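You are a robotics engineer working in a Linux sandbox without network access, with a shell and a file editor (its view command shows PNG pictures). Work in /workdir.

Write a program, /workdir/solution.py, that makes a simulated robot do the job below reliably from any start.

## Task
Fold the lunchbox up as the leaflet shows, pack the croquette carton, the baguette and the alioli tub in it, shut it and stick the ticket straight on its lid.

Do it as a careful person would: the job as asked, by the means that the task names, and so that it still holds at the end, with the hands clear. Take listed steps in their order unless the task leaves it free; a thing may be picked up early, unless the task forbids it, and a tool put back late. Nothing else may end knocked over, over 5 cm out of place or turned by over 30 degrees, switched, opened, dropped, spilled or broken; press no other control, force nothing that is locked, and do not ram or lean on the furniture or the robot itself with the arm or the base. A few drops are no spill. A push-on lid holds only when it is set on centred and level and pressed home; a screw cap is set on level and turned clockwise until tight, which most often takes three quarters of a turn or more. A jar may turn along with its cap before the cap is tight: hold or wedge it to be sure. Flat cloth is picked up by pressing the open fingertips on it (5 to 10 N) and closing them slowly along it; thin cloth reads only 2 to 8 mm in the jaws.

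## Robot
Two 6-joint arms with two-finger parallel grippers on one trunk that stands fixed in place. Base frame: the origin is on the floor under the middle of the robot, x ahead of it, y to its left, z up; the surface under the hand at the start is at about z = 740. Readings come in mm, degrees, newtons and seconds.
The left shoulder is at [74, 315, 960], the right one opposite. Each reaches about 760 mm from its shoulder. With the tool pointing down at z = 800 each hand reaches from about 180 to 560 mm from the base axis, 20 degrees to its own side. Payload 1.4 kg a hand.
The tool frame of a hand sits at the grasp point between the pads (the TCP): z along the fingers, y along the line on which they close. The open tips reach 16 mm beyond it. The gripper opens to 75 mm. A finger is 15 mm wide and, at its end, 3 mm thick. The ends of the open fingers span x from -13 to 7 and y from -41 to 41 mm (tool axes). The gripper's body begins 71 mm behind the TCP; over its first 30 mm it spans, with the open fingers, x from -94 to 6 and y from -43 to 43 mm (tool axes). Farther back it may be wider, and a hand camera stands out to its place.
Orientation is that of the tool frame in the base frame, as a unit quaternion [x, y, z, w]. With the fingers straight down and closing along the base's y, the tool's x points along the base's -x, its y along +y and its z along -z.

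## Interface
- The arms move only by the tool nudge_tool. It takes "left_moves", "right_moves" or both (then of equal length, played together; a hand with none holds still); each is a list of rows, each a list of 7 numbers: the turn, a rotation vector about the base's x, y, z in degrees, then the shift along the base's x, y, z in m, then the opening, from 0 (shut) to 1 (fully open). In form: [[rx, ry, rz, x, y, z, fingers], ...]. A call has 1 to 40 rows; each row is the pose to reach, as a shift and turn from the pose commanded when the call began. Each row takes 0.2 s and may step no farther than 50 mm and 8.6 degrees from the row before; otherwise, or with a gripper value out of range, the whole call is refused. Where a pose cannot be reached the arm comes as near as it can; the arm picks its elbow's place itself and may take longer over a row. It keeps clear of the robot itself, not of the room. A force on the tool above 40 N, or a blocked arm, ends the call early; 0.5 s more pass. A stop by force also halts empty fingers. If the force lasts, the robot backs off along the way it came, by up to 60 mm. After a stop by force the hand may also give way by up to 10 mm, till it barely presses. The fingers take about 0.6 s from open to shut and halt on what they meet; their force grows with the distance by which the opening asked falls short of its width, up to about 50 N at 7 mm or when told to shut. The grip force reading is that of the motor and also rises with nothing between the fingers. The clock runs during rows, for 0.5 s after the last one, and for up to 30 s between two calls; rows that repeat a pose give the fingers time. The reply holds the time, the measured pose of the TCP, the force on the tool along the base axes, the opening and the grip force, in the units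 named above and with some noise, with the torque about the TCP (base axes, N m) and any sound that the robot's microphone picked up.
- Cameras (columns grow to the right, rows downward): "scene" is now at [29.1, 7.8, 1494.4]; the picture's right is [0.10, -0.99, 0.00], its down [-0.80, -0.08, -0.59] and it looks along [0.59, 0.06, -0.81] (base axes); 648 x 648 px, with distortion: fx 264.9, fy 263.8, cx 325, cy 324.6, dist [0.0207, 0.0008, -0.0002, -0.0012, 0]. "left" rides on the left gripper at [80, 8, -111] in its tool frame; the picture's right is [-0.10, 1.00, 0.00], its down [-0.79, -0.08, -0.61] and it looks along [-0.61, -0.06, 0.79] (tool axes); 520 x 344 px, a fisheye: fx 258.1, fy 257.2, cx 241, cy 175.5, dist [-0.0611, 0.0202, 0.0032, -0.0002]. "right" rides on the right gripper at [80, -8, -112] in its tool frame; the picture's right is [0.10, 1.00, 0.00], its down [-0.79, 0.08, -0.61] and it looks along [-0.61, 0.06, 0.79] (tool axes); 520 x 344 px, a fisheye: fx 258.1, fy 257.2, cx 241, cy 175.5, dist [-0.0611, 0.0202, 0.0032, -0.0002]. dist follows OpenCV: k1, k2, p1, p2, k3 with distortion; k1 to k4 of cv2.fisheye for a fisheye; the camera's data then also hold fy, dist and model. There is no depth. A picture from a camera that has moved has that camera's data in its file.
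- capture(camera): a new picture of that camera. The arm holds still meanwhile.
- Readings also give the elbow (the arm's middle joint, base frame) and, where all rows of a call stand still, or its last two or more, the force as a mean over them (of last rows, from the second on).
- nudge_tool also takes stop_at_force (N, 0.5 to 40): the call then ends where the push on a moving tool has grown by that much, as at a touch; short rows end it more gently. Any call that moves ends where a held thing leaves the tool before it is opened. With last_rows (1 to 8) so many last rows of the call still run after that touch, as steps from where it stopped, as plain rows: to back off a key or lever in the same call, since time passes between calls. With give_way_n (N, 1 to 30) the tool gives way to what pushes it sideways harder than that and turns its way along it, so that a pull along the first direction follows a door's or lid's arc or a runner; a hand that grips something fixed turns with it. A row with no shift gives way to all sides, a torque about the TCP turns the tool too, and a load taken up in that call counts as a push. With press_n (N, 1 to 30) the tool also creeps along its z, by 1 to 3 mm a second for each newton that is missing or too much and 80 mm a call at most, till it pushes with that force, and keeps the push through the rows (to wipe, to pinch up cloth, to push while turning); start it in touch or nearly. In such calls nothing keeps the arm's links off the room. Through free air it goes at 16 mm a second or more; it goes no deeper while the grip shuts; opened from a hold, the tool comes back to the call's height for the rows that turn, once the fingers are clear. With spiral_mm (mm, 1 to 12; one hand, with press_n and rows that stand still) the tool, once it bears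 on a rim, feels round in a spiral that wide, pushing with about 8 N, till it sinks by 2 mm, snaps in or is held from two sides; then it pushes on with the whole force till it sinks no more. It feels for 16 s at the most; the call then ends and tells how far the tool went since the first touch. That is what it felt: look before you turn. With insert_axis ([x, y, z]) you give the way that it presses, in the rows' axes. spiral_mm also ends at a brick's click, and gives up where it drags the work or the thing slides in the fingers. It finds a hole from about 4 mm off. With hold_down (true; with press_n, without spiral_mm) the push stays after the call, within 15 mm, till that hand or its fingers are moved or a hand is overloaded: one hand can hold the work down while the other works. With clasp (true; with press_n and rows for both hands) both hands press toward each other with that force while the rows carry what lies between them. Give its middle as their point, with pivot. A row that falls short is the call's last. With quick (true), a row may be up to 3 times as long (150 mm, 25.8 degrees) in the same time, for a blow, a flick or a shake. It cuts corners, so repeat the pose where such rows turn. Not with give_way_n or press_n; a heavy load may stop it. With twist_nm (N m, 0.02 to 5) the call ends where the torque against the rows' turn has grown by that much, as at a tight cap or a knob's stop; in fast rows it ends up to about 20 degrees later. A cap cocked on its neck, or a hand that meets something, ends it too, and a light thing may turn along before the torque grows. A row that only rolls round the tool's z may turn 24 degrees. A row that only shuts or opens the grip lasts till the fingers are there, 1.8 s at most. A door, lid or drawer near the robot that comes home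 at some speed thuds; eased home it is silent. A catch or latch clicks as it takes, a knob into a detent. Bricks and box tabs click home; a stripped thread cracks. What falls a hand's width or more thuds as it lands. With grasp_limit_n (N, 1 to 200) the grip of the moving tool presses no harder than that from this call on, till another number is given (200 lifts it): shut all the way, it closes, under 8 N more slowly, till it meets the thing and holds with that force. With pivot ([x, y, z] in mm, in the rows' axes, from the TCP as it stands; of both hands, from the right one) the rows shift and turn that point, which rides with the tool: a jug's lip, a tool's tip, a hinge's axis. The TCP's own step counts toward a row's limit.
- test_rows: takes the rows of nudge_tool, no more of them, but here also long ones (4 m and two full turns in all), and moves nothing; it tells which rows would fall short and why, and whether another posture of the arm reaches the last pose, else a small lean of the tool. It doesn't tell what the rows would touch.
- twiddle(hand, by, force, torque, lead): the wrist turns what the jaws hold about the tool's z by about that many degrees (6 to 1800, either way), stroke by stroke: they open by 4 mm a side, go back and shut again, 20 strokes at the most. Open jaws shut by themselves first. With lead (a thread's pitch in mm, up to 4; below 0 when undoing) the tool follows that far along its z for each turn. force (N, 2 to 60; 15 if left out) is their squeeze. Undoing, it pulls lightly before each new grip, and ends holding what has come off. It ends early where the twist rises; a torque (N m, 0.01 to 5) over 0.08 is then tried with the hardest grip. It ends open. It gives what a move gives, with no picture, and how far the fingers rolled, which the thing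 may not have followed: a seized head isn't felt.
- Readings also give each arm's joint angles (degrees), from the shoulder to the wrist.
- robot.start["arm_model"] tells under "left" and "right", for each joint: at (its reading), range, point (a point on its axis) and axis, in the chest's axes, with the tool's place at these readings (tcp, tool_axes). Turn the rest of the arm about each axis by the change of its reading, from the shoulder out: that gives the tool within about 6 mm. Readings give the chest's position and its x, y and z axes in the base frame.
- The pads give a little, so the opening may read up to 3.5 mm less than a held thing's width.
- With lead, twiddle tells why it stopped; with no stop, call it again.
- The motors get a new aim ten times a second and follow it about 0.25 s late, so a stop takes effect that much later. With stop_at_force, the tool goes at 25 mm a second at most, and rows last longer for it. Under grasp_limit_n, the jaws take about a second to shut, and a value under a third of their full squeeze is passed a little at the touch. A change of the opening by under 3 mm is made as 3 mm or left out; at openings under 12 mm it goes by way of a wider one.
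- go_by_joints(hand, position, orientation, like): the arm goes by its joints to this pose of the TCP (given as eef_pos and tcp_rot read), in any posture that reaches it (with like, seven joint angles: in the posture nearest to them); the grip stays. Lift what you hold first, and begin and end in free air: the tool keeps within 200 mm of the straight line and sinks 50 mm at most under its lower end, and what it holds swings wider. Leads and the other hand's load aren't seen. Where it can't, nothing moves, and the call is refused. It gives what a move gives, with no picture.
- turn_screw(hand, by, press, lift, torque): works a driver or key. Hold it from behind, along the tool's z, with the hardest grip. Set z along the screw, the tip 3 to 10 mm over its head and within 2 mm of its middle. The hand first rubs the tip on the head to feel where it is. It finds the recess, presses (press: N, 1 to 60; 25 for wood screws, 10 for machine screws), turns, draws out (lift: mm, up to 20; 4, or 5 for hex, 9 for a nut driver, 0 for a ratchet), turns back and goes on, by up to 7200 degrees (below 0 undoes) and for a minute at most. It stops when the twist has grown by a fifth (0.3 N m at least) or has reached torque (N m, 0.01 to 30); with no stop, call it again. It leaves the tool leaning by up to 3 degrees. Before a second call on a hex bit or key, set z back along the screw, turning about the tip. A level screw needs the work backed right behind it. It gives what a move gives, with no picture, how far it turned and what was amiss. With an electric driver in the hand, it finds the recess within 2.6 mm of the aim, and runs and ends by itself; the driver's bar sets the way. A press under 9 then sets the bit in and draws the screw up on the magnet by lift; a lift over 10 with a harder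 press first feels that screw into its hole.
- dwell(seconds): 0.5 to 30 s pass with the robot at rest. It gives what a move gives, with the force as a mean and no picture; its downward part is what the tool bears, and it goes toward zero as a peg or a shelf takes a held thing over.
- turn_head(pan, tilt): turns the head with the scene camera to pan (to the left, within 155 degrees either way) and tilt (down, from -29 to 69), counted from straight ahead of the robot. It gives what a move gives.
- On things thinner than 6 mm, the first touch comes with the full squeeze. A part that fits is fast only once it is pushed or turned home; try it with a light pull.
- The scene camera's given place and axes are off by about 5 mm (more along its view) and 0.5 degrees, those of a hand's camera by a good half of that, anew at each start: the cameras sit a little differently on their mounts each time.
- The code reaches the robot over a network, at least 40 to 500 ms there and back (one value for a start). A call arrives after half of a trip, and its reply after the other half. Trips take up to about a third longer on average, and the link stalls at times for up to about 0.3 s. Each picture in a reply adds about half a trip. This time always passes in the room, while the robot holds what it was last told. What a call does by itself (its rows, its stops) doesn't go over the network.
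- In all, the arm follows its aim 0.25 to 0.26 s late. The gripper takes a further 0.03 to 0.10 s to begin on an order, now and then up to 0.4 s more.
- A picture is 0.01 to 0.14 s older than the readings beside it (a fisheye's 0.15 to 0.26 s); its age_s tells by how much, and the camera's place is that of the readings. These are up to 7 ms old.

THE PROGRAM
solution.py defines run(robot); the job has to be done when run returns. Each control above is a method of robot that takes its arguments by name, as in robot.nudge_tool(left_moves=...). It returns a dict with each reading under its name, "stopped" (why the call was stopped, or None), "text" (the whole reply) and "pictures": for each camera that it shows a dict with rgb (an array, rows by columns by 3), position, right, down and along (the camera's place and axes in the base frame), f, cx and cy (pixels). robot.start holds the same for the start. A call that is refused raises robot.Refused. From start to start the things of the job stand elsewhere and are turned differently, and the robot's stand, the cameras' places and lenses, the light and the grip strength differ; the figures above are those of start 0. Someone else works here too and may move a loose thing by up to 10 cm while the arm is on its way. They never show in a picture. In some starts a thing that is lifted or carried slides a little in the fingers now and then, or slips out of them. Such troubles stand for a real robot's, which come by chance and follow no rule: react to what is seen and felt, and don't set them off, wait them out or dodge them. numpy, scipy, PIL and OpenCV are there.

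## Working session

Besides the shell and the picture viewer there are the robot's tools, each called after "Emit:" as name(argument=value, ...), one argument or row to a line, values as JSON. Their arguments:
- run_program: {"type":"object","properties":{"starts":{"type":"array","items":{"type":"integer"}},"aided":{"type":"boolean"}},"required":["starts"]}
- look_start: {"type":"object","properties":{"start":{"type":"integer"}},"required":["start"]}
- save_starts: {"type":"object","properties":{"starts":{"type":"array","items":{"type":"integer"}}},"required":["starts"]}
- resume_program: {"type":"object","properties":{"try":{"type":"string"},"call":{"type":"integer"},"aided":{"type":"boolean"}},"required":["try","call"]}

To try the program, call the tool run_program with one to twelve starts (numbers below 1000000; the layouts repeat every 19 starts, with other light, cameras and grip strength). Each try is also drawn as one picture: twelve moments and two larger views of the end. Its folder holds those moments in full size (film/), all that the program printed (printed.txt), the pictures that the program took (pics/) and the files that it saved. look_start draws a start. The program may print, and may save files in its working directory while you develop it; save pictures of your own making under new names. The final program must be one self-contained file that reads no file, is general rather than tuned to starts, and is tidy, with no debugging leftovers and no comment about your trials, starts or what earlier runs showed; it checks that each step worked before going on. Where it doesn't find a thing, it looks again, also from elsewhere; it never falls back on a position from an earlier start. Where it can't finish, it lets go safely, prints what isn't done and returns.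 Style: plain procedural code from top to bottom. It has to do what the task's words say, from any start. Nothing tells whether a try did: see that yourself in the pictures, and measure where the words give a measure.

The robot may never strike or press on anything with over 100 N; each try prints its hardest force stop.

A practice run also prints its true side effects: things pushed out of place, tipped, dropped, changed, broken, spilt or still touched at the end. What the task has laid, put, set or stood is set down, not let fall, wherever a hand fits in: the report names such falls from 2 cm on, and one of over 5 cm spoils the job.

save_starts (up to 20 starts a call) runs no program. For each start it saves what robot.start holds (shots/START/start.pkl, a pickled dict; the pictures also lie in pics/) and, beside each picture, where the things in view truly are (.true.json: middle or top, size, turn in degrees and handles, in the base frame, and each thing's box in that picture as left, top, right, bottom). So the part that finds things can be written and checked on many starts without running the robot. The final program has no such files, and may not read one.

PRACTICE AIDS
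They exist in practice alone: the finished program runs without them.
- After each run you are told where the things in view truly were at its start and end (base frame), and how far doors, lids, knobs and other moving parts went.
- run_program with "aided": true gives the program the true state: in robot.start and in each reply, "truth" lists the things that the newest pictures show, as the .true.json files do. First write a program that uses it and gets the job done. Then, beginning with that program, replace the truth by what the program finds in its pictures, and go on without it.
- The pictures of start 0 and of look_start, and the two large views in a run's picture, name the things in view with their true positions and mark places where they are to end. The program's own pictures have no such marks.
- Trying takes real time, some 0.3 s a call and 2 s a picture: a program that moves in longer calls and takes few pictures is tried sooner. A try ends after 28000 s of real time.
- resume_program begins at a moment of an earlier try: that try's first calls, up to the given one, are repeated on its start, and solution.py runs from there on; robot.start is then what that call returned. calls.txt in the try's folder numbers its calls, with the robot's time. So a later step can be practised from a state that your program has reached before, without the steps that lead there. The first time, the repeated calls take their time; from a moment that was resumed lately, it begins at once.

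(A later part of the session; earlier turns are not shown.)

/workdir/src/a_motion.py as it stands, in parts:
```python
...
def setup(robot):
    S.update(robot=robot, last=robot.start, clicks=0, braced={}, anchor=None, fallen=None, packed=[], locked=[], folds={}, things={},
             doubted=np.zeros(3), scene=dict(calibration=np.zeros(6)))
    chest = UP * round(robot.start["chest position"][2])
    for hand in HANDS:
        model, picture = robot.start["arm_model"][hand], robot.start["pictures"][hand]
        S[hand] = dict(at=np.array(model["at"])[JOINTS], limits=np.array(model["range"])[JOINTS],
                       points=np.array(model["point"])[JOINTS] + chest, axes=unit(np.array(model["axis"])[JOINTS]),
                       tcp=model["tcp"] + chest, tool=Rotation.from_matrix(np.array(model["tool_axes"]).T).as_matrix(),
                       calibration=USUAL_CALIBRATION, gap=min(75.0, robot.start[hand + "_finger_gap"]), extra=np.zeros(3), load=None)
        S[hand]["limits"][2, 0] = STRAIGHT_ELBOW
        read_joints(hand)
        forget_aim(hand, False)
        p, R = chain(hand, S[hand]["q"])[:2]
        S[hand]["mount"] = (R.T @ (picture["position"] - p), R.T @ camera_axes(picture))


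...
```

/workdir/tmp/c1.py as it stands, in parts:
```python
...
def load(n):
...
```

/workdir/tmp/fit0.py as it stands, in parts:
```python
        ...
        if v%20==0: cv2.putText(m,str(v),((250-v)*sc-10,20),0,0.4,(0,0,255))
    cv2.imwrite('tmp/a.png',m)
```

Emit:
run_program(
  starts=[28,29,30,31,32,33,34,35,36,37],
)

```text
start 28: the program ran to its end; ended at 1438 s after 1078 calls; force stops 0; side effects: none; picture: runs/095_start28/film.png
truly, at the start (base frame, mm): lunchbox middle [322.0, -9.0, 741.0], turned -73.0 degrees; croquette carton middle [490.0, 334.0, 756.0], turned -24.0 degrees; lunchbox inside top [326.0, -7.0, 743.0], turned -73.0 degrees; baguette middle [499.0, 514.0, 755.0], turned 124.0 degrees; alioli tub middle [621.0, 377.0, 762.0], turned -119.0 degrees; ticket middle [533.0, -311.0, 815.0], turned -74.0 degrees; lunchbox front wall middle [234.0, -36.0, 741.0], turned to 0.0 degrees (shut 90.0, open 0.0); lunchbox left inner wall middle [263.0, 187.0, 741.0], turned to 0.0 degrees (shut 90.0, open 0.0); lunchbox left wall top middle [273.0, 154.0, 741.0], turned to 0.0 degrees (shut 90.0, open 0.0); lunchbox right front ear middle [272.0, -157.0, 741.0], turned to -0.0 degrees (shut 90.0, open 0.0); lunchbox right outer wall middle [362.0, -138.0, 741.0], turned to 0.0 degrees (shut 90.0, open 0.0); lunchbox left front ear middle [197.0, 87.0, 741.0], turned to -0.0 degrees (shut 90.0, open 0.0); lunchbox left outer wall middle [283.0, 121.0, 741.0], turned to 0.0 degrees (shut 90.0, open 0.0); lunchbox left back ear middle [373.0, 140.0, 741.0], turned to 0.0 degrees (shut 90.0, open 0.0); lunchbox back wall middle [411.0, 19.0, 741.0], turned to -0.0 degrees (shut 90.0, open 0.0); lunchbox right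 wall top middle [372.0, -171.0, 741.0], turned to 0.0 degrees (shut 90.0, open 0.0)
truly, at the end (base frame, mm): ticket middle [416.0, -20.0, 804.0], turned -88.0 degrees; label feeder middle [574.0, -299.0, 777.0], turned -74.0 degrees; lunchbox right wall top middle [415.0, -101.0, 804.0], turned to 91.6 degrees (shut 90.0, open 0.0); lunchbox left wall top middle [404.0, 100.0, 804.0], turned to 92.8 degrees (shut 90.0, open 0.0); lunchbox right outer wall middle [415.0, -104.0, 773.0], turned to 89.6 degrees (shut 90.0, open 0.0); lunchbox left outer wall middle [404.0, 103.0, 773.0], turned to 89.6 degrees (shut 90.0, open 0.0); lunchbox right inner wall middle [415.0, -97.0, 773.0], turned to 87.7 degrees (shut 90.0, open 0.0); lunchbox right lid wing middle [415.0, -93.0, 779.0], turned to 89.0 degrees (shut 90.0, open 0.0); lunchbox left inner wall middle [404.0, 96.0, 773.0], turned to 86.5 degrees (shut 90.0, open 0.0); lunchbox left lid wing middle [405.0, 92.0, 779.0], turned to 89.0 degrees (shut 90.0, open 0.0)
truly, parts that move: lunchbox front wall turns from 90 (shut) to 0 (open) degrees: 0 at the start, 0 to 124.6 on the way, 89.2 at the end; lunchbox left inner wall turns from 90 (shut) to 0 (open) degrees: 0 at the start, 0 to 106.8 on the way, 86.5 at the end; lunchbox left wall top turns from 90 (shut) to 0 (open) degrees: 0 at the start, 0 to 99.7 on the way, 92.8 at the end; lunchbox right front ear turns from 90 (shut) to 0 (open) degrees: -0 at the start, -0 to 172 on the way, 89.5 at the end; lunchbox right outer wall turns from 90 (shut) to 0 (open) degrees: 0 at the start, 0 to 90.4 on the way, 89.6 at the end; lunchbox left front ear turns from 90 (shut) to 0 (open) degrees: -0 at the start, -0 to 172 on the way, 89.5 at the end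; lunchbox left outer wall turns from 90 (shut) to 0 (open) degrees: 0 at the start, 0 to 90.4 on the way, 89.6 at the end; lunchbox left back ear turns from 90 (shut) to 0 (open) degrees: 0 at the start, 0 to 172 on the way, 90 at the end
crease the front wall: it did not take
pack the alioli tub: the alioli tub has moved

start 29: the program ran to its end; ended at 1184 s after 871 calls; force stops 0; side effects: none; picture: runs/095_start29/film.png
truly, at the start (base frame, mm): lunchbox middle [305.0, 19.0, 741.0], turned -100.0 degrees; croquette carton middle [444.0, 442.0, 756.0], turned -89.0 degrees; lunchbox inside top [309.0, 18.0, 743.0], turned -100.0 degrees; baguette middle [527.0, 272.0, 755.0], turned -91.0 degrees; alioli tub middle [591.0, 484.0, 762.0], turned 149.0 degrees; ticket middle [360.0, -396.0, 815.0], turned -82.0 degrees; lunchbox front wall middle [213.0, 35.0, 741.0], turned to 0.0 degrees (shut 90.0, open 0.0); lunchbox right outer wall middle [281.0, -114.0, 741.0], turned to 0.0 degrees (shut 90.0, open 0.0); lunchbox right front ear middle [192.0, -90.0, 741.0], turned to -0.0 degrees (shut 90.0, open 0.0); lunchbox right wall top middle [275.0, -148.0, 741.0], turned to 0.0 degrees (shut 90.0, open 0.0); lunchbox back wall middle [396.0, 3.0, 741.0], turned to -0.0 degrees (shut 90.0, open 0.0); lunchbox right back ear middle [373.0, -123.0, 741.0], turned to 0.0 degrees (shut 90.0, open 0.0); lunchbox left inner wall middle [341.0, 220.0, 741.0], turned to 0.0 degrees (shut 90.0, open 0.0); lunchbox left wall top middle [335.0, 186.0, 741.0], turned to 0.0 degrees (shut 90.0, open 0.0); lunchbox right inner wall middle [269.0, -182.0, 741.0], turned to 0.0 degrees (shut 90.0, open 0.0); lunchbox left outer wall middle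 [328.0, 152.0, 741.0], turned to 0.0 degrees (shut 90.0, open 0.0)
truly, at the end (base frame, mm): ticket middle [415.0, -27.0, 804.0], turned -88.0 degrees; label feeder middle [403.0, -391.0, 777.0], turned -82.0 degrees; lunchbox right wall top middle [415.0, -106.0, 804.0], turned to 90.7 degrees (shut 90.0, open 0.0); lunchbox left wall top middle [406.0, 95.0, 804.0], turned to 91.6 degrees (shut 90.0, open 0.0); lunchbox right outer wall middle [415.0, -109.0, 773.0], turned to 89.6 degrees (shut 90.0, open 0.0); lunchbox right inner wall middle [415.0, -102.0, 773.0], turned to 88.6 degrees (shut 90.0, open 0.0); lunchbox right lid wing middle [415.0, -98.0, 779.0], turned to 89.0 degrees (shut 90.0, open 0.0); lunchbox left outer wall middle [406.0, 98.0, 773.0], turned to 89.6 degrees (shut 90.0, open 0.0); lunchbox left inner wall middle [407.0, 91.0, 773.0], turned to 87.7 degrees (shut 90.0, open 0.0); lunchbox left lid wing middle [407.0, 87.0, 779.0], turned to 89.0 degrees (shut 90.0, open 0.0)
truly, parts that move: lunchbox front wall turns from 90 (shut) to 0 (open) degrees: 0 at the start, 0 to 128 on the way, 89.3 at the end; lunchbox right outer wall turns from 90 (shut) to 0 (open) degrees: 0 at the start, 0 to 90.4 on the way, 89.6 at the end; lunchbox right front ear turns from 90 (shut) to 0 (open) degrees: -0 at the start, -0 to 172 on the way, 89.5 at the end; lunchbox right wall top turns from 90 (shut) to 0 (open) degrees: 0 at the start, 0 to 99.5 on the way, 90.7 at the end; lunchbox back wall turns from 90 (shut) to 0 (open) degrees: -0 at the start, -0 to 91.2 on the way, 91.1 at the end; lunchbox right back ear turns from 90 (shut) to 0 (open) degrees: 0 at the start, 0 to 172 on the way, 89.8 at the end; lunchbox left inner wall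 turns from 90 (shut) to 0 (open) degrees: 0 at the start, 0 to 111.9 on the way, 87.7 at the end; lunchbox left wall top turns from 90 (shut) to 0 (open) degrees: 0 at the start, 0 to 99.5 on the way, 91.6 at the end
pack the alioli tub: the alioli tub has moved

start 30: the program ran to its end; ended at 1606 s after 1066 calls; force stops 1, the hardest at 40 N; side effects: none; picture: runs/095_start30/film.png
truly, at the start (base frame, mm): lunchbox middle [245.0, -22.0, 741.0], turned -99.0 degrees; croquette carton middle [585.0, 176.0, 756.0], turned -87.0 degrees; lunchbox inside top [249.0, -22.0, 743.0], turned -99.0 degrees; baguette middle [432.0, 222.0, 755.0], turned -143.0 degrees; alioli tub middle [680.0, 321.0, 762.0], turned -172.0 degrees; ticket middle [513.0, -351.0, 815.0], turned -51.0 degrees; lunchbox left inner wall middle [276.0, 180.0, 741.0], turned to 0.0 degrees (shut 90.0, open 0.0); lunchbox left wall top middle [271.0, 146.0, 741.0], turned to 0.0 degrees (shut 90.0, open 0.0); lunchbox left back ear middle [355.0, 90.0, 741.0], turned to 0.0 degrees (shut 90.0, open 0.0); lunchbox left outer wall middle [266.0, 112.0, 741.0], turned to 0.0 degrees (shut 90.0, open 0.0); lunchbox right outer wall middle [225.0, -155.0, 741.0], turned to 0.0 degrees (shut 90.0, open 0.0); lunchbox left lid wing middle [446.0, 64.0, 741.0], turned to 0.0 degrees (shut 90.0, open 0.0); lunchbox right back ear middle [317.0, -162.0, 741.0], turned to 0.0 degrees (shut 90.0, open 0.0); lunchbox back wall middle [337.0, -36.0, 741.0], turned to -0.0 degrees (shut 90.0, open 0.0); lunchbox left front ear middle [174.0, 118.0, 741.0], turned to -0.0 degrees (shut 90.0, open 0.0); lunchbox right wall top middle [220.0, -190.0, 741.0], turned to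 0.0 degrees (shut 90.0, open 0.0)
truly, at the end (base frame, mm): lunchbox middle [483.0, 13.0, 741.0], turned -94.0 degrees; croquette carton middle [463.0, -19.0, 759.0], turned -95.0 degrees; lunchbox inside top [487.0, 12.0, 743.0], turned -94.0 degrees; baguette middle [512.0, -8.0, 758.0], turned 87.0 degrees; alioli tub middle [474.0, 72.0, 765.0], turned 98.0 degrees; ticket middle [513.0, -351.0, 815.0], turned -51.0 degrees; label feeder middle [546.0, -324.0, 777.0], turned -51.0 degrees; lunchbox left lid wing middle [485.0, 105.0, 818.0], turned to 88.2 degrees (shut 90.0, open 0.0); lunchbox left wall top middle [489.0, 113.0, 804.0], turned to 92.8 degrees (shut 90.0, open 0.0)
truly, parts that move: lunchbox left inner wall turns from 90 (shut) to 0 (open) degrees: 0 at the start, 0 to 110 on the way, 86.5 at the end; lunchbox left wall top turns from 90 (shut) to 0 (open) degrees: 0 at the start, 0 to 98.5 on the way, 92.8 at the end; lunchbox left back ear turns from 90 (shut) to 0 (open) degrees: 0 at the start, 0 to 172 on the way, 89.5 at the end; lunchbox left outer wall turns from 90 (shut) to 0 (open) degrees: 0 at the start, 0 to 90.4 on the way, 89.6 at the end; lunchbox right outer wall turns from 90 (shut) to 0 (open) degrees: 0 at the start, 0 to 90.4 on the way, 89.6 at the end; lunchbox left lid wing turns from 90 (shut) to 0 (open) degrees: 0 at the start, -1.7 to 152.4 on the way, 88.2 at the end; lunchbox right back ear turns from 90 (shut) to 0 (open) degrees: 0 at the start, 0 to 172 on the way, 89.5 at the end; lunchbox back wall turns from 90 (shut) to 0 (open) degrees: -0 at the start, -0 to 91.2 on the way, 91.2 at the end
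make room: the croquette carton has moved
shut the lid: it did not take
shut the lid: it did not take
shut the lid: it did not take
shut the lid: it did not take
Not done: shut the lid, stick the ticket on, press the lid home

start 31: the program ran to its end; ended at 1200 s after 922 calls; force stops 0; side effects: none; picture: runs/095_start31/film.png
truly, at the start (base frame, mm): lunchbox middle [314.0, -50.0, 741.0], turned -73.0 degrees; croquette carton middle [390.0, 237.0, 756.0], turned 104.0 degrees; lunchbox inside top [318.0, -49.0, 743.0], turned -73.0 degrees; baguette middle [579.0, 191.0, 755.0], turned 179.0 degrees; alioli tub middle [527.0, 262.0, 762.0], turned 164.0 degrees; ticket middle [551.0, -406.0, 815.0], turned -118.0 degrees; lunchbox left inner wall middle [255.0, 145.0, 741.0], turned to 0.0 degrees (shut 90.0, open 0.0); lunchbox left back ear middle [365.0, 99.0, 741.0], turned to 0.0 degrees (shut 90.0, open 0.0); lunchbox left wall top middle [265.0, 113.0, 741.0], turned to 0.0 degrees (shut 90.0, open 0.0); lunchbox left outer wall middle [275.0, 79.0, 741.0], turned to 0.0 degrees (shut 90.0, open 0.0); lunchbox left lid wing middle [458.0, 114.0, 741.0], turned to 0.0 degrees (shut 90.0, open 0.0); lunchbox front wall middle [226.0, -77.0, 741.0], turned to 0.0 degrees (shut 90.0, open 0.0); lunchbox right front ear middle [264.0, -198.0, 741.0], turned to -0.0 degrees (shut 90.0, open 0.0); lunchbox right outer wall middle [354.0, -179.0, 741.0], turned to 0.0 degrees (shut 90.0, open 0.0); lunchbox left front ear middle [190.0, 45.0, 741.0], turned to -0.0 degrees (shut 90.0, open 0.0); lunchbox right wall top middle [364.0, -212.0, 741.0], turned to 0.0 degrees (shut 90.0, open 0.0)
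truly, at the end (base frame, mm): ticket middle [411.0, -13.0, 804.0], turned -91.0 degrees; label feeder middle [589.0, -426.0, 777.0], turned -118.0 degrees; lunchbox left wall top middle [405.0, 108.0, 804.0], turned to 93.6 degrees (shut 90.0, open 0.0); lunchbox right wall top middle [409.0, -93.0, 804.0], turned to 93.1 degrees (shut 90.0, open 0.0); lunchbox left outer wall middle [405.0, 111.0, 773.0], turned to 89.6 degrees (shut 90.0, open 0.0); lunchbox right outer wall middle [409.0, -96.0, 773.0], turned to 89.6 degrees (shut 90.0, open 0.0); lunchbox left inner wall middle [405.0, 104.0, 773.0], turned to 85.7 degrees (shut 90.0, open 0.0); lunchbox left lid wing middle [406.0, 100.0, 779.0], turned to 89.0 degrees (shut 90.0, open 0.0); lunchbox right inner wall middle [409.0, -89.0, 773.0], turned to 86.2 degrees (shut 90.0, open 0.0); lunchbox right lid wing middle [409.0, -85.0, 779.0], turned to 89.0 degrees (shut 90.0, open 0.0)
truly, parts that move: lunchbox left inner wall turns from 90 (shut) to 0 (open) degrees: 0 at the start, 0 to 108.5 on the way, 85.7 at the end; lunchbox left back ear turns from 90 (shut) to 0 (open) degrees: 0 at the start, 0 to 172 on the way, 89.6 at the end; lunchbox left wall top turns from 90 (shut) to 0 (open) degrees: 0 at the start, 0 to 99.7 on the way, 93.6 at the end; lunchbox left outer wall turns from 90 (shut) to 0 (open) degrees: 0 at the start, -0.1 to 90.4 on the way, 89.6 at the end; lunchbox left lid wing turns from 90 (shut) to 0 (open) degrees: 0 at the start, -1 to 149.8 on the way, 89 at the end; lunchbox front wall turns from 90 (shut) to 0 (open) degrees: 0 at the start, 0 to 126.5 on the way, 89.3 at the end; lunchbox right front ear turns from 90 (shut) to 0 (open) degrees: -0 at the start, -0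 to 172 on the way, 89.5 at the end; lunchbox right outer wall turns from 90 (shut) to 0 (open) degrees: 0 at the start, 0 to 90.4 on the way, 89.6 at the end

start 32: the program ran to its end; ended at 1329 s after 1034 calls; force stops 0; side effects: none; picture: runs/095_start32/film.png
truly, at the start (base frame, mm): lunchbox middle [439.0, -112.0, 741.0], turned -116.0 degrees; croquette carton middle [623.0, 165.0, 756.0], turned -178.0 degrees; lunchbox inside top [443.0, -114.0, 743.0], turned -116.0 degrees; baguette middle [639.0, 89.0, 755.0], turned 174.0 degrees; alioli tub middle [430.0, 330.0, 762.0], turned 98.0 degrees; ticket middle [528.0, -492.0, 815.0], turned -66.0 degrees; lunchbox right front ear middle [300.0, -185.0, 741.0], turned to -0.0 degrees (shut 90.0, open 0.0); lunchbox right outer wall middle [379.0, -233.0, 741.0], turned to 0.0 degrees (shut 90.0, open 0.0); lunchbox right wall top middle [364.0, -264.0, 741.0], turned to 0.0 degrees (shut 90.0, open 0.0); lunchbox right inner wall middle [348.0, -295.0, 741.0], turned to 0.0 degrees (shut 90.0, open 0.0); lunchbox front wall middle [356.0, -71.0, 741.0], turned to 0.0 degrees (shut 90.0, open 0.0); lunchbox right back ear middle [465.0, -267.0, 741.0], turned to 0.0 degrees (shut 90.0, open 0.0); lunchbox back wall middle [523.0, -154.0, 741.0], turned to -0.0 degrees (shut 90.0, open 0.0); lunchbox left front ear middle [414.0, 43.0, 741.0], turned to -0.0 degrees (shut 90.0, open 0.0); lunchbox right lid wing middle [554.0, -298.0, 741.0], turned to 0.0 degrees (shut 90.0, open 0.0); lunchbox left outer wall middle [499.0, 9.0, 741.0], turned to 0.0 degrees (shut 90.0, open 0.0)
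truly, at the end (base frame, mm): lunchbox middle [287.0, 53.0, 742.0], turned -92.0 degrees; croquette carton middle [281.0, 22.0, 759.0], turned 89.0 degrees; lunchbox inside top [291.0, 53.0, 743.0], turned -92.0 degrees; baguette middle [327.0, 32.0, 758.0], turned 91.0 degrees; alioli tub middle [286.0, 114.0, 765.0], turned 3.0 degrees; ticket middle [528.0, -492.0, 815.0], turned -66.0 degrees; lunchbox left lid wing middle [316.0, 147.0, 859.0], turned to 82.8 degrees (shut 90.0, open 0.0); lunchbox left wall top middle [291.0, 153.0, 804.0], turned to 92.9 degrees (shut 90.0, open 0.0); lunchbox left outer wall middle [291.0, 157.0, 773.0], turned to 89.6 degrees (shut 90.0, open 0.0); lunchbox left inner wall middle [291.0, 149.0, 773.0], turned to 86.4 degrees (shut 90.0, open 0.0); lunchbox tuck flap middle [294.0, 53.0, 921.0], turned to 79.0 degrees (shut 90.0, open 0.0); label feeder middle [567.0, -474.0, 777.0], turned -66.0 degrees; lunchbox right lid wing middle [309.0, -48.0, 859.0], turned to 69.9 degrees (shut 90.0, open 0.0); lunchbox lid middle [335.0, 51.0, 863.0], turned to 11.0 degrees (shut 90.0, open 0.0); lunchbox right wall top middle [283.0, -47.0, 804.0], turned to 94.9 degrees (shut 90.0, open 0.0); lunchbox front wall middle [226.0, 55.0, 773.0], turned to 89.5 degrees (shut 90.0, open 0.0)
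truly, parts that move: lunchbox right front ear turns from 90 (shut) to 0 (open) degrees: -0 at the start, -0 to 172 on the way, 89.5 at the end; lunchbox right outer wall turns from 90 (shut) to 0 (open) degrees: 0 at the start, 0 to 90.4 on the way, 89.6 at the end; lunchbox right wall top turns from 90 (shut) to 0 (open) degrees: 0 at the start, 0 to 99.7 on the way, 94.9 at the end; lunchbox right inner wall turns from 90 (shut) to 0 (open) degrees: 0 at the start, 0 to 109.8 on the way, 85.3 at the end; lunchbox front wall turns from 90 (shut) to 0 (open) degrees: 0 at the start, 0 to 122.4 on the way, 89.5 at the end; lunchbox right back ear turns from 90 (shut) to 0 (open) degrees: 0 at the start, 0 to 172 on the way, 89.6 at the end; lunchbox back wall turns from 90 (shut) to 0 (open) degrees: -0 at the start, -0 to 91.2 on the way, 91.2 at the end; lunchbox left front ear turns from 90 (shut) to 0 (open) degrees: -0 at the start, -0 to 172 on the way, 89.5 at the end
calibrate the left arm: the lunchbox was moved meanwhile
calibrate the left arm: the lunchbox was moved meanwhile
crease the lid: the lunchbox is not where and as it should be
crease the lid: the lunchbox has moved
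crease the lid: a hand fell short of its place
crease the lid: a hand fell short of its place
Not done: crease the lid, shut the lid, stick the ticket on, press the lid home

start 33: the program ran to its end; ended at 1585 s after 959 calls; force stops 1, the hardest at 40 N; side effects: none; picture: runs/095_start33/film.png
truly, at the start (base frame, mm): lunchbox middle [315.0, -8.0, 741.0], turned -85.0 degrees; croquette carton middle [628.0, 435.0, 756.0], turned 79.0 degrees; lunchbox inside top [319.0, -7.0, 743.0], turned -85.0 degrees; baguette middle [445.0, 270.0, 755.0], turned -60.0 degrees; alioli tub middle [619.0, 202.0, 762.0], turned 127.0 degrees; ticket middle [523.0, -338.0, 815.0], turned -83.0 degrees; lunchbox left inner wall middle [296.0, 196.0, 741.0], turned to 0.0 degrees (shut 90.0, open 0.0); lunchbox left wall top middle [299.0, 161.0, 741.0], turned to 0.0 degrees (shut 90.0, open 0.0); lunchbox left outer wall middle [303.0, 127.0, 741.0], turned to 0.0 degrees (shut 90.0, open 0.0); lunchbox left back ear middle [395.0, 128.0, 741.0], turned to 0.0 degrees (shut 90.0, open 0.0); lunchbox front wall middle [223.0, -16.0, 741.0], turned to 0.0 degrees (shut 90.0, open 0.0); lunchbox left front ear middle [212.0, 111.0, 741.0], turned to -0.0 degrees (shut 90.0, open 0.0); lunchbox left lid wing middle [489.0, 124.0, 741.0], turned to 0.0 degrees (shut 90.0, open 0.0); lunchbox right front ear middle [236.0, -143.0, 741.0], turned to -0.0 degrees (shut 90.0, open 0.0); lunchbox right outer wall middle [328.0, -142.0, 741.0], turned to 0.0 degrees (shut 90.0, open 0.0); lunchbox right wall top middle [331.0, -177.0, 741.0], turned to 0.0 degrees (shut 90.0, open 0.0)
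truly, at the end (base frame, mm): lunchbox middle [499.0, 11.0, 741.0], turned -83.0 degrees; croquette carton middle [474.0, -22.0, 759.0], turned -88.0 degrees; baguette middle [525.0, -4.0, 758.0], turned -83.0 degrees; alioli tub middle [466.0, 71.0, 765.0], turned 60.0 degrees; ticket middle [523.0, -338.0, 815.0], turned -83.0 degrees; label feeder middle [566.0, -333.0, 777.0], turned -83.0 degrees; lunchbox left lid wing middle [486.0, 103.0, 819.0], turned to 88.2 degrees (shut 90.0, open 0.0); lunchbox left wall top middle [488.0, 110.0, 804.0], turned to 93.0 degrees (shut 90.0, open 0.0)
truly, parts that move: lunchbox left inner wall turns from 90 (shut) to 0 (open) degrees: 0 at the start, 0 to 111 on the way, 86.3 at the end; lunchbox left wall top turns from 90 (shut) to 0 (open) degrees: 0 at the start, 0 to 98.7 on the way, 93 at the end; lunchbox left outer wall turns from 90 (shut) to 0 (open) degrees: 0 at the start, 0 to 90.4 on the way, 89.6 at the end; lunchbox left back ear turns from 90 (shut) to 0 (open) degrees: 0 at the start, 0 to 172 on the way, 89.6 at the end; lunchbox front wall turns from 90 (shut) to 0 (open) degrees: 0 at the start, 0 to 127.1 on the way, 90.8 at the end; lunchbox left front ear turns from 90 (shut) to 0 (open) degrees: -0 at the start, -0 to 172 on the way, 89.5 at the end; lunchbox left lid wing turns from 90 (shut) to 0 (open) degrees: 0 at the start, -1.9 to 151.7 on the way, 88.2 at the end; lunchbox right front ear turns from 90 (shut) to 0 (open) degrees: -0 at the start, -0 to 172 on the way, 89.6 at the end
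shut the lid: it did not take
shut the lid: it did not take
shut the lid: it did not take
shut the lid: the lunchbox has moved
Not done: shut the lid, stick the ticket on, press the lid home

start 34: the program ran to its end; ended at 1334 s after 972 calls; force stops 0; side effects: none; picture: runs/095_start34/film.png
truly, at the start (base frame, mm): lunchbox middle [376.0, -50.0, 741.0], turned -106.0 degrees; croquette carton middle [646.0, 148.0, 756.0], turned -68.0 degrees; lunchbox inside top [380.0, -52.0, 743.0], turned -106.0 degrees; baguette middle [417.0, 315.0, 755.0], turned 68.0 degrees; alioli tub middle [589.0, 343.0, 762.0], turned 121.0 degrees; ticket middle [568.0, -440.0, 815.0], turned -108.0 degrees; lunchbox right outer wall middle [338.0, -180.0, 741.0], turned to 0.0 degrees (shut 90.0, open 0.0); lunchbox right front ear middle [252.0, -147.0, 741.0], turned to -0.0 degrees (shut 90.0, open 0.0); lunchbox front wall middle [287.0, -24.0, 741.0], turned to 0.0 degrees (shut 90.0, open 0.0); lunchbox right wall top middle [328.0, -213.0, 741.0], turned to 0.0 degrees (shut 90.0, open 0.0); lunchbox right inner wall middle [318.0, -246.0, 741.0], turned to 0.0 degrees (shut 90.0, open 0.0); lunchbox right back ear middle [428.0, -199.0, 741.0], turned to 0.0 degrees (shut 90.0, open 0.0); lunchbox back wall middle [465.0, -77.0, 741.0], turned to -0.0 degrees (shut 90.0, open 0.0); lunchbox left front ear middle [324.0, 98.0, 741.0], turned to -0.0 degrees (shut 90.0, open 0.0); lunchbox left outer wall middle [414.0, 79.0, 741.0], turned to 0.0 degrees (shut 90.0, open 0.0); lunchbox right lid wing middle [521.0, -214.0, 741.0], turned to 0.0 degrees (shut 90.0, open 0.0)
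truly, at the end (base frame, mm): ticket middle [412.0, -24.0, 805.0], turned -95.0 degrees; lunchbox left wall top middle [410.0, 100.0, 804.0], turned to 93.6 degrees (shut 90.0, open 0.0); lunchbox right wall top middle [401.0, -100.0, 804.0], turned to 93.3 degrees (shut 90.0, open 0.0); lunchbox left outer wall middle [411.0, 103.0, 773.0], turned to 89.6 degrees (shut 90.0, open 0.0); lunchbox right outer wall middle [401.0, -104.0, 773.0], turned to 89.6 degrees (shut 90.0, open 0.0); label feeder middle [609.0, -453.0, 777.0], turned -108.0 degrees; lunchbox left inner wall middle [410.0, 96.0, 773.0], turned to 85.7 degrees (shut 90.0, open 0.0); lunchbox left lid wing middle [410.0, 92.0, 779.0], turned to 89.0 degrees (shut 90.0, open 0.0); lunchbox right inner wall middle [401.0, -97.0, 773.0], turned to 86.0 degrees (shut 90.0, open 0.0); lunchbox right lid wing middle [402.0, -93.0, 779.0], turned to 89.0 degrees (shut 90.0, open 0.0)
truly, parts that move: lunchbox right outer wall turns from 90 (shut) to 0 (open) degrees: 0 at the start, 0 to 90.4 on the way, 89.6 at the end; lunchbox right front ear turns from 90 (shut) to 0 (open) degrees: -0 at the start, -0 to 172 on the way, 89.5 at the end; lunchbox front wall turns from 90 (shut) to 0 (open) degrees: 0 at the start, 0 to 125 on the way, 89.2 at the end; lunchbox right wall top turns from 90 (shut) to 0 (open) degrees: 0 at the start, -0.1 to 99.7 on the way, 93.3 at the end; lunchbox right inner wall turns from 90 (shut) to 0 (open) degrees: 0 at the start, -0.1 to 96 on the way, 86 at the end; lunchbox right back ear turns from 90 (shut) to 0 (open) degrees: 0 at the start, 0 to 172 on the way, 89.5 at the end; lunchbox back wall turns from 90 (shut) to 0 (open) degrees: -0 at the start, -0 to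 91.2 on the way, 91.2 at the end; lunchbox left front ear turns from 90 (shut) to 0 (open) degrees: -0 at the start, -0 to 172 on the way, 89.5 at the end
make room: the croquette carton has moved

start 35: the program ran to its end; ended at 1223 s after 931 calls; force stops 1, the hardest at 40 N; side effects: none; picture: runs/095_start35/film.png
truly, at the start (base frame, mm): lunchbox middle [255.0, -33.0, 741.0], turned -77.0 degrees; croquette carton middle [397.0, 320.0, 756.0], turned -55.0 degrees; lunchbox inside top [259.0, -32.0, 743.0], turned -77.0 degrees; baguette middle [433.0, 203.0, 755.0], turned -6.0 degrees; alioli tub middle [546.0, 368.0, 762.0], turned 117.0 degrees; ticket middle [374.0, -455.0, 815.0], turned -85.0 degrees; lunchbox back wall middle [346.0, -12.0, 741.0], turned to -0.0 degrees (shut 90.0, open 0.0); lunchbox front wall middle [165.0, -55.0, 741.0], turned to 0.0 degrees (shut 90.0, open 0.0); lunchbox right outer wall middle [286.0, -165.0, 741.0], turned to 0.0 degrees (shut 90.0, open 0.0); lunchbox right back ear middle [373.0, -136.0, 741.0], turned to 0.0 degrees (shut 90.0, open 0.0); lunchbox right front ear middle [195.0, -178.0, 741.0], turned to -0.0 degrees (shut 90.0, open 0.0); lunchbox right wall top middle [294.0, -199.0, 741.0], turned to 0.0 degrees (shut 90.0, open 0.0); lunchbox left outer wall middle [224.0, 98.0, 741.0], turned to 0.0 degrees (shut 90.0, open 0.0); lunchbox right inner wall middle [302.0, -232.0, 741.0], turned to 0.0 degrees (shut 90.0, open 0.0); lunchbox left back ear middle [315.0, 112.0, 741.0], turned to 0.0 degrees (shut 90.0, open 0.0); lunchbox lid middle [434.0, 9.0, 741.0], turned to -0.0 degrees (shut 90.0, open 0.0)
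truly, at the end (base frame, mm): ticket middle [415.0, -31.0, 805.0], turned -88.0 degrees; label feeder middle [417.0, -451.0, 777.0], turned -85.0 degrees; lunchbox left wall top middle [405.0, 92.0, 804.0], turned to 94.0 degrees (shut 90.0, open 0.0); lunchbox right wall top middle [413.0, -108.0, 804.0], turned to 92.3 degrees (shut 90.0, open 0.0); lunchbox left outer wall middle [405.0, 95.0, 773.0], turned to 89.6 degrees (shut 90.0, open 0.0); lunchbox right outer wall middle [414.0, -112.0, 773.0], turned to 89.6 degrees (shut 90.0, open 0.0); lunchbox left inner wall middle [405.0, 88.0, 773.0], turned to 85.4 degrees (shut 90.0, open 0.0); lunchbox left lid wing middle [406.0, 84.0, 779.0], turned to 89.0 degrees (shut 90.0, open 0.0); lunchbox right inner wall middle [413.0, -104.0, 773.0], turned to 87.1 degrees (shut 90.0, open 0.0); lunchbox right lid wing middle [413.0, -100.0, 779.0], turned to 89.0 degrees (shut 90.0, open 0.0)
truly, parts that move: lunchbox back wall turns from 90 (shut) to 0 (open) degrees: -0 at the start, -0 to 91.2 on the way, 91.2 at the end; lunchbox front wall turns from 90 (shut) to 0 (open) degrees: 0 at the start, 0 to 122.7 on the way, 89.2 at the end; lunchbox right outer wall turns from 90 (shut) to 0 (open) degrees: 0 at the start, 0 to 90.4 on the way, 89.6 at the end; lunchbox right back ear turns from 90 (shut) to 0 (open) degrees: 0 at the start, 0 to 172 on the way, 89.6 at the end; lunchbox right front ear turns from 90 (shut) to 0 (open) degrees: -0 at the start, -0 to 172 on the way, 89.5 at the end; lunchbox right wall top turns from 90 (shut) to 0 (open) degrees: 0 at the start, 0 to 99.7 on the way, 92.3 at the end; lunchbox left outer wall turns from 90 (shut) to 0 (open) degrees: 0 at the start, 0 to 90.4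 on the way, 89.6 at the end; lunchbox right inner wall turns from 90 (shut) to 0 (open) degrees: 0 at the start, 0 to 108.8 on the way, 87.1 at the end
pack the baguette: something slipped out of the fingers

start 36: the program ran to its end; ended at 1200 s after 944 calls; force stops 1, the hardest at 40 N; side effects: none; picture: runs/095_start36/film.png
truly, at the start (base frame, mm): lunchbox middle [341.0, 74.0, 741.0], turned -118.0 degrees; croquette carton middle [577.0, 290.0, 756.0], turned 157.0 degrees; lunchbox inside top [344.0, 72.0, 743.0], turned -118.0 degrees; baguette middle [318.0, 436.0, 755.0], turned 63.0 degrees; alioli tub middle [279.0, 295.0, 762.0], turned 89.0 degrees; ticket middle [442.0, -407.0, 815.0], turned -53.0 degrees; lunchbox right outer wall middle [277.0, -45.0, 741.0], turned to 0.0 degrees (shut 90.0, open 0.0); lunchbox right wall top middle [260.0, -75.0, 741.0], turned to 0.0 degrees (shut 90.0, open 0.0); lunchbox right inner wall middle [244.0, -106.0, 741.0], turned to 0.0 degrees (shut 90.0, open 0.0); lunchbox left front ear middle [320.0, 230.0, 741.0], turned to -0.0 degrees (shut 90.0, open 0.0); lunchbox right front ear middle [200.0, 5.0, 741.0], turned to -0.0 degrees (shut 90.0, open 0.0); lunchbox right back ear middle [361.0, -81.0, 741.0], turned to 0.0 degrees (shut 90.0, open 0.0); lunchbox left inner wall middle [437.0, 254.0, 741.0], turned to 0.0 degrees (shut 90.0, open 0.0); lunchbox left wall top middle [421.0, 224.0, 741.0], turned to 0.0 degrees (shut 90.0, open 0.0); lunchbox left outer wall middle [404.0, 193.0, 741.0], turned to 0.0 degrees (shut 90.0, open 0.0); lunchbox front wall middle [259.0, 118.0, 741.0], turned to 0.0 degrees (shut 90.0, open 0.0)
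truly, at the end (base frame, mm): ticket middle [413.0, -22.0, 804.0], turned -93.0 degrees; label feeder middle [476.0, -382.0, 777.0], turned -53.0 degrees; lunchbox left wall top middle [411.0, 99.0, 804.0], turned to 91.8 degrees (shut 90.0, open 0.0); lunchbox right wall top middle [403.0, -101.0, 804.0], turned to 93.1 degrees (shut 90.0, open 0.0); lunchbox left outer wall middle [412.0, 102.0, 773.0], turned to 89.6 degrees (shut 90.0, open 0.0); lunchbox right outer wall middle [402.0, -104.0, 773.0], turned to 89.6 degrees (shut 90.0, open 0.0); lunchbox left inner wall middle [411.0, 95.0, 773.0], turned to 87.5 degrees (shut 90.0, open 0.0); lunchbox left lid wing middle [411.0, 91.0, 779.0], turned to 89.0 degrees (shut 90.0, open 0.0); lunchbox right inner wall middle [403.0, -97.0, 773.0], turned to 86.3 degrees (shut 90.0, open 0.0); lunchbox right lid wing middle [403.0, -93.0, 779.0], turned to 89.0 degrees (shut 90.0, open 0.0)
truly, parts that move: lunchbox right outer wall turns from 90 (shut) to 0 (open) degrees: 0 at the start, 0 to 90.4 on the way, 89.6 at the end; lunchbox right wall top turns from 90 (shut) to 0 (open) degrees: 0 at the start, 0 to 99.6 on the way, 93.1 at the end; lunchbox right inner wall turns from 90 (shut) to 0 (open) degrees: 0 at the start, 0 to 110.2 on the way, 86.3 at the end; lunchbox left front ear turns from 90 (shut) to 0 (open) degrees: -0 at the start, -0 to 171.7 on the way, 89.5 at the end; lunchbox right front ear turns from 90 (shut) to 0 (open) degrees: -0 at the start, -0 to 172 on the way, 89.5 at the end; lunchbox right back ear turns from 90 (shut) to 0 (open) degrees: 0 at the start, 0 to 172 on the way, 89.6 at the end; lunchbox left inner wall turns from 90 (shut) to 0 (open) degrees: 0 at the start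, 0 to 110.1 on the way, 87.5 at the end; lunchbox left wall top turns from 90 (shut) to 0 (open) degrees: 0 at the start, 0 to 99.1 on the way, 91.8 at the end

start 37: the program ran to its end; ended at 1473 s after 1014 calls; force stops 0; side effects: none; picture: runs/095_start37/film.png
truly, at the start (base frame, mm): lunchbox middle [356.0, -50.0, 741.0], turned -95.0 degrees; croquette carton middle [543.0, 220.0, 756.0], turned -140.0 degrees; lunchbox inside top [360.0, -51.0, 743.0], turned -95.0 degrees; baguette middle [365.0, 292.0, 755.0], turned 95.0 degrees; alioli tub middle [737.0, 324.0, 762.0], turned 120.0 degrees; ticket middle [438.0, -430.0, 815.0], turned -116.0 degrees; lunchbox right front ear middle [254.0, -170.0, 741.0], turned to -0.0 degrees (shut 90.0, open 0.0); lunchbox right outer wall middle [345.0, -185.0, 741.0], turned to 0.0 degrees (shut 90.0, open 0.0); lunchbox front wall middle [264.0, -43.0, 741.0], turned to 0.0 degrees (shut 90.0, open 0.0); lunchbox right wall top middle [342.0, -220.0, 741.0], turned to 0.0 degrees (shut 90.0, open 0.0); lunchbox right inner wall middle [339.0, -254.0, 741.0], turned to 0.0 degrees (shut 90.0, open 0.0); lunchbox right back ear middle [437.0, -185.0, 741.0], turned to 0.0 degrees (shut 90.0, open 0.0); lunchbox back wall middle [449.0, -58.0, 741.0], turned to -0.0 degrees (shut 90.0, open 0.0); lunchbox left front ear middle [276.0, 84.0, 741.0], turned to -0.0 degrees (shut 90.0, open 0.0); lunchbox left outer wall middle [368.0, 84.0, 741.0], turned to 0.0 degrees (shut 90.0, open 0.0); lunchbox right lid wing middle [531.0, -181.0, 741.0], turned to 0.0 degrees (shut 90.0, open 0.0)
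truly, at the end (base frame, mm): ticket middle [411.0, -20.0, 804.0], turned -87.0 degrees; label feeder middle [477.0, -448.0, 777.0], turned -116.0 degrees; lunchbox left wall top middle [401.0, 103.0, 804.0], turned to 93.6 degrees (shut 90.0, open 0.0); lunchbox right wall top middle [412.0, -97.0, 804.0], turned to 93.2 degrees (shut 90.0, open 0.0); lunchbox left outer wall middle [401.0, 106.0, 773.0], turned to 89.6 degrees (shut 90.0, open 0.0); lunchbox left inner wall middle [401.0, 99.0, 773.0], turned to 85.8 degrees (shut 90.0, open 0.0); lunchbox left lid wing middle [402.0, 95.0, 779.0], turned to 89.0 degrees (shut 90.0, open 0.0); lunchbox right outer wall middle [412.0, -100.0, 773.0], turned to 89.6 degrees (shut 90.0, open 0.0); lunchbox right inner wall middle [412.0, -93.0, 773.0], turned to 86.1 degrees (shut 90.0, open 0.0); lunchbox right lid wing middle [412.0, -89.0, 779.0], turned to 89.0 degrees (shut 90.0, open 0.0)
truly, parts that move: lunchbox right front ear turns from 90 (shut) to 0 (open) degrees: -0 at the start, -0 to 172 on the way, 89.5 at the end; lunchbox right outer wall turns from 90 (shut) to 0 (open) degrees: 0 at the start, 0 to 90.4 on the way, 89.6 at the end; lunchbox front wall turns from 90 (shut) to 0 (open) degrees: 0 at the start, 0 to 131.4 on the way, 89.2 at the end; lunchbox right wall top turns from 90 (shut) to 0 (open) degrees: 0 at the start, 0 to 98.5 on the way, 93.2 at the end; lunchbox right inner wall turns from 90 (shut) to 0 (open) degrees: 0 at the start, 0 to 95.1 on the way, 86.1 at the end; lunchbox right back ear turns from 90 (shut) to 0 (open) degrees: 0 at the start, 0 to 172 on the way, 89.5 at the end; lunchbox back wall turns from 90 (shut) to 0 (open) degrees: -0 at the start, -0 to 91.2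 on the way, 91.2 at the end; lunchbox left front ear turns from 90 (shut) to 0 (open) degrees: -0 at the start, -0 to 172 on the way, 89.5 at the end
pack the alioli tub: the alioli tub has moved
```

```bash
cd /workdir; cp solution.py data/final_095.py; for s in 30 32 33; do ls runs/095_start$s/film | tr '\n' ' '; echo; ls runs/095_start$s/pics | grep png | tail -48 | tr '\n' ' ' | sed 's/.png//g'; echo; done
```

```text
00_0s.png 01_201s.png 02_434s.png 03_688s.png 04_881s.png 05_980s.png 06_1096s.png 07_1159s.png 08_1286s.png 09_1394s.png 10_1519s.png 11_1606s.png 
699_left 702_left 713_scene 714_left 715_right 726_scene 727_left 728_right 729_scene 730_scene 732_scene 735_left 738_left 745_left 752_left 770_scene 773_left 776_left 781_left 787_left 798_scene 799_left 800_right 813_scene 814_left 815_right 816_scene 820_scene 821_left 822_right 859_scene 860_left 861_right 908_scene 909_left 913_scene 914_left 915_right 936_scene 937_left 938_right 966_scene 967_left 968_right 976_scene 979_scene 980_left 981_right 
00_0s.png 01_195s.png 02_430s.png 03_603s.png 04_793s.png 05_897s.png 06_1008s.png 07_1056s.png 08_1163s.png 09_1195s.png 10_1252s.png 11_1329s.png 
763_scene 764_left 765_right 766_scene 767_scene 769_scene 772_left 775_left 782_left 789_left 798_scene 799_left 800_right 813_scene 814_left 815_right 816_scene 817_scene 819_scene 822_left 825_left 830_left 833_left 842_scene 843_left 844_right 856_scene 857_left 858_right 859_scene 863_scene 864_left 865_right 903_scene 904_left 905_right 950_scene 951_left 955_scene 956_left 957_right 975_scene 976_left 977_right 985_scene 988_scene 989_left 990_right 
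00_0s.png 01_157s.png 02_489s.png 03_677s.png 04_862s.png 05_957s.png 06_1032s.png 07_1222s.png 08_1338s.png 09_1416s.png 10_1508s.png 11_1585s.png 
669_left 676_left 681_left 694_scene 695_left 696_right 708_scene 709_left 710_right 711_scene 715_scene 716_left 717_right 755_scene 756_left 757_right 804_scene 805_left 809_scene 810_left 811_right 831_scene 832_left 833_right 861_scene 862_left 863_right 871_scene 874_scene 875_left 876_right 903_scene 904_left 905_right 913_scene 916_scene 917_left 918_right 945_scene 946_left 947_right 955_scene 958_scene 959_left 960_right 987_scene 988_left 989_right 
```

```bash
cd /workdir && cat > tmp/sh.py <<'E'
# sh.py RUN:call,call,... ... : rows of (scene crop, left, right) for looks that begin at these calls
import sys,cv2,numpy as np,json,os
rows=[]
for a in sys.argv[1:]:
    r,cs=a.split(':'); d='runs/%s/pics/'%r.replace('_','_start')
    for c in map(int,cs.split(',')):
        row=[]
        for k,n in enumerate(('scene','left','right')):
            f=d+'%03d_%s.png'%(c+k,n)
            if not os.path.exists(f): row.append(np.zeros((264,400,3),np.uint8)); continue
            im=cv2.imread(f)
            if n=='scene':
                j=json.load(open(f[:-3]+'json')); p=np.array([420,0,800])-j['position']; z=p@j['along']; x=j['cx']+j['f']*(p@j['right'])/z; y=j['cy']+j['f']*(p@j['down'])/z
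                im=cv2.resize(cv2.getRectSubPix(im,(160,106),(x,y)),(400,264),interpolation=cv2.INTER_CUBIC)
            else: im=cv2.resize(im,(400,264),interpolation=cv2.INTER_AREA)
            cv2.putText(im,'%s %d'%(r,c+k),(4,14),0,.45,(0,255,255),1); row.append(im)
        rows.append(np.hstack(row))
cv2.imwrite('tmp/a.png',np.vstack(rows))
E
python3 tmp/sh.py 095_30:936,966 095_33:831,861
```

```text
(no output)
```

View /workdir/tmp/a.png

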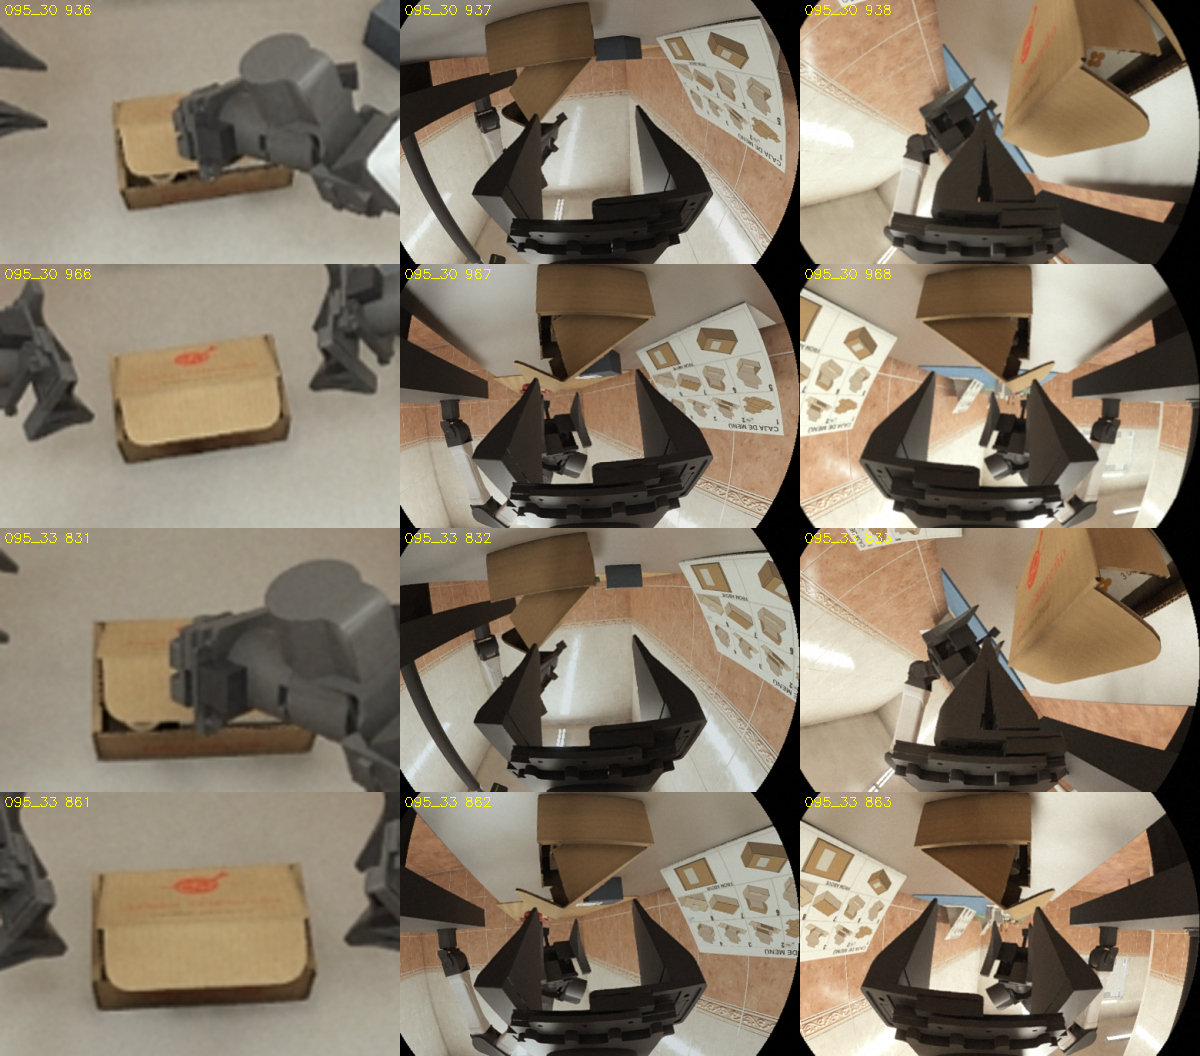

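```bash
cd /workdir && python3 tmp/sh.py 095_32:903,955,975,988; sed -n '956,976p' runs/095_start32/calls.txt | cut -c1-120 | tr '\n' ';'
```

```text
956 1221.9 s nudge_tool;957 1223.1 s nudge_tool;958 1224.3 s nudge_tool;959 1225.5 s nudge_tool;960 1226.7 s nudge_tool;961 1227.9 s nudge_tool;962 1229.0 s nudge_tool;963 1230.2 s nudge_tool;964 1231.4 s nudge_tool;965 1232.6 s nudge_tool;966 1233.8 s nudge_tool;967 1236.5 s nudge_tool;968 1237.6 s dwell;969 1237.7 s capture;970 1237.8 s capture;971 1238.0 s capture;972 1239.7 s nudge_tool;973 1240.6 s nudge_tool;974 1241.8 s nudge_tool;975 1243.0 s nudge_tool;976 1244.4 s nudge_tool;
```

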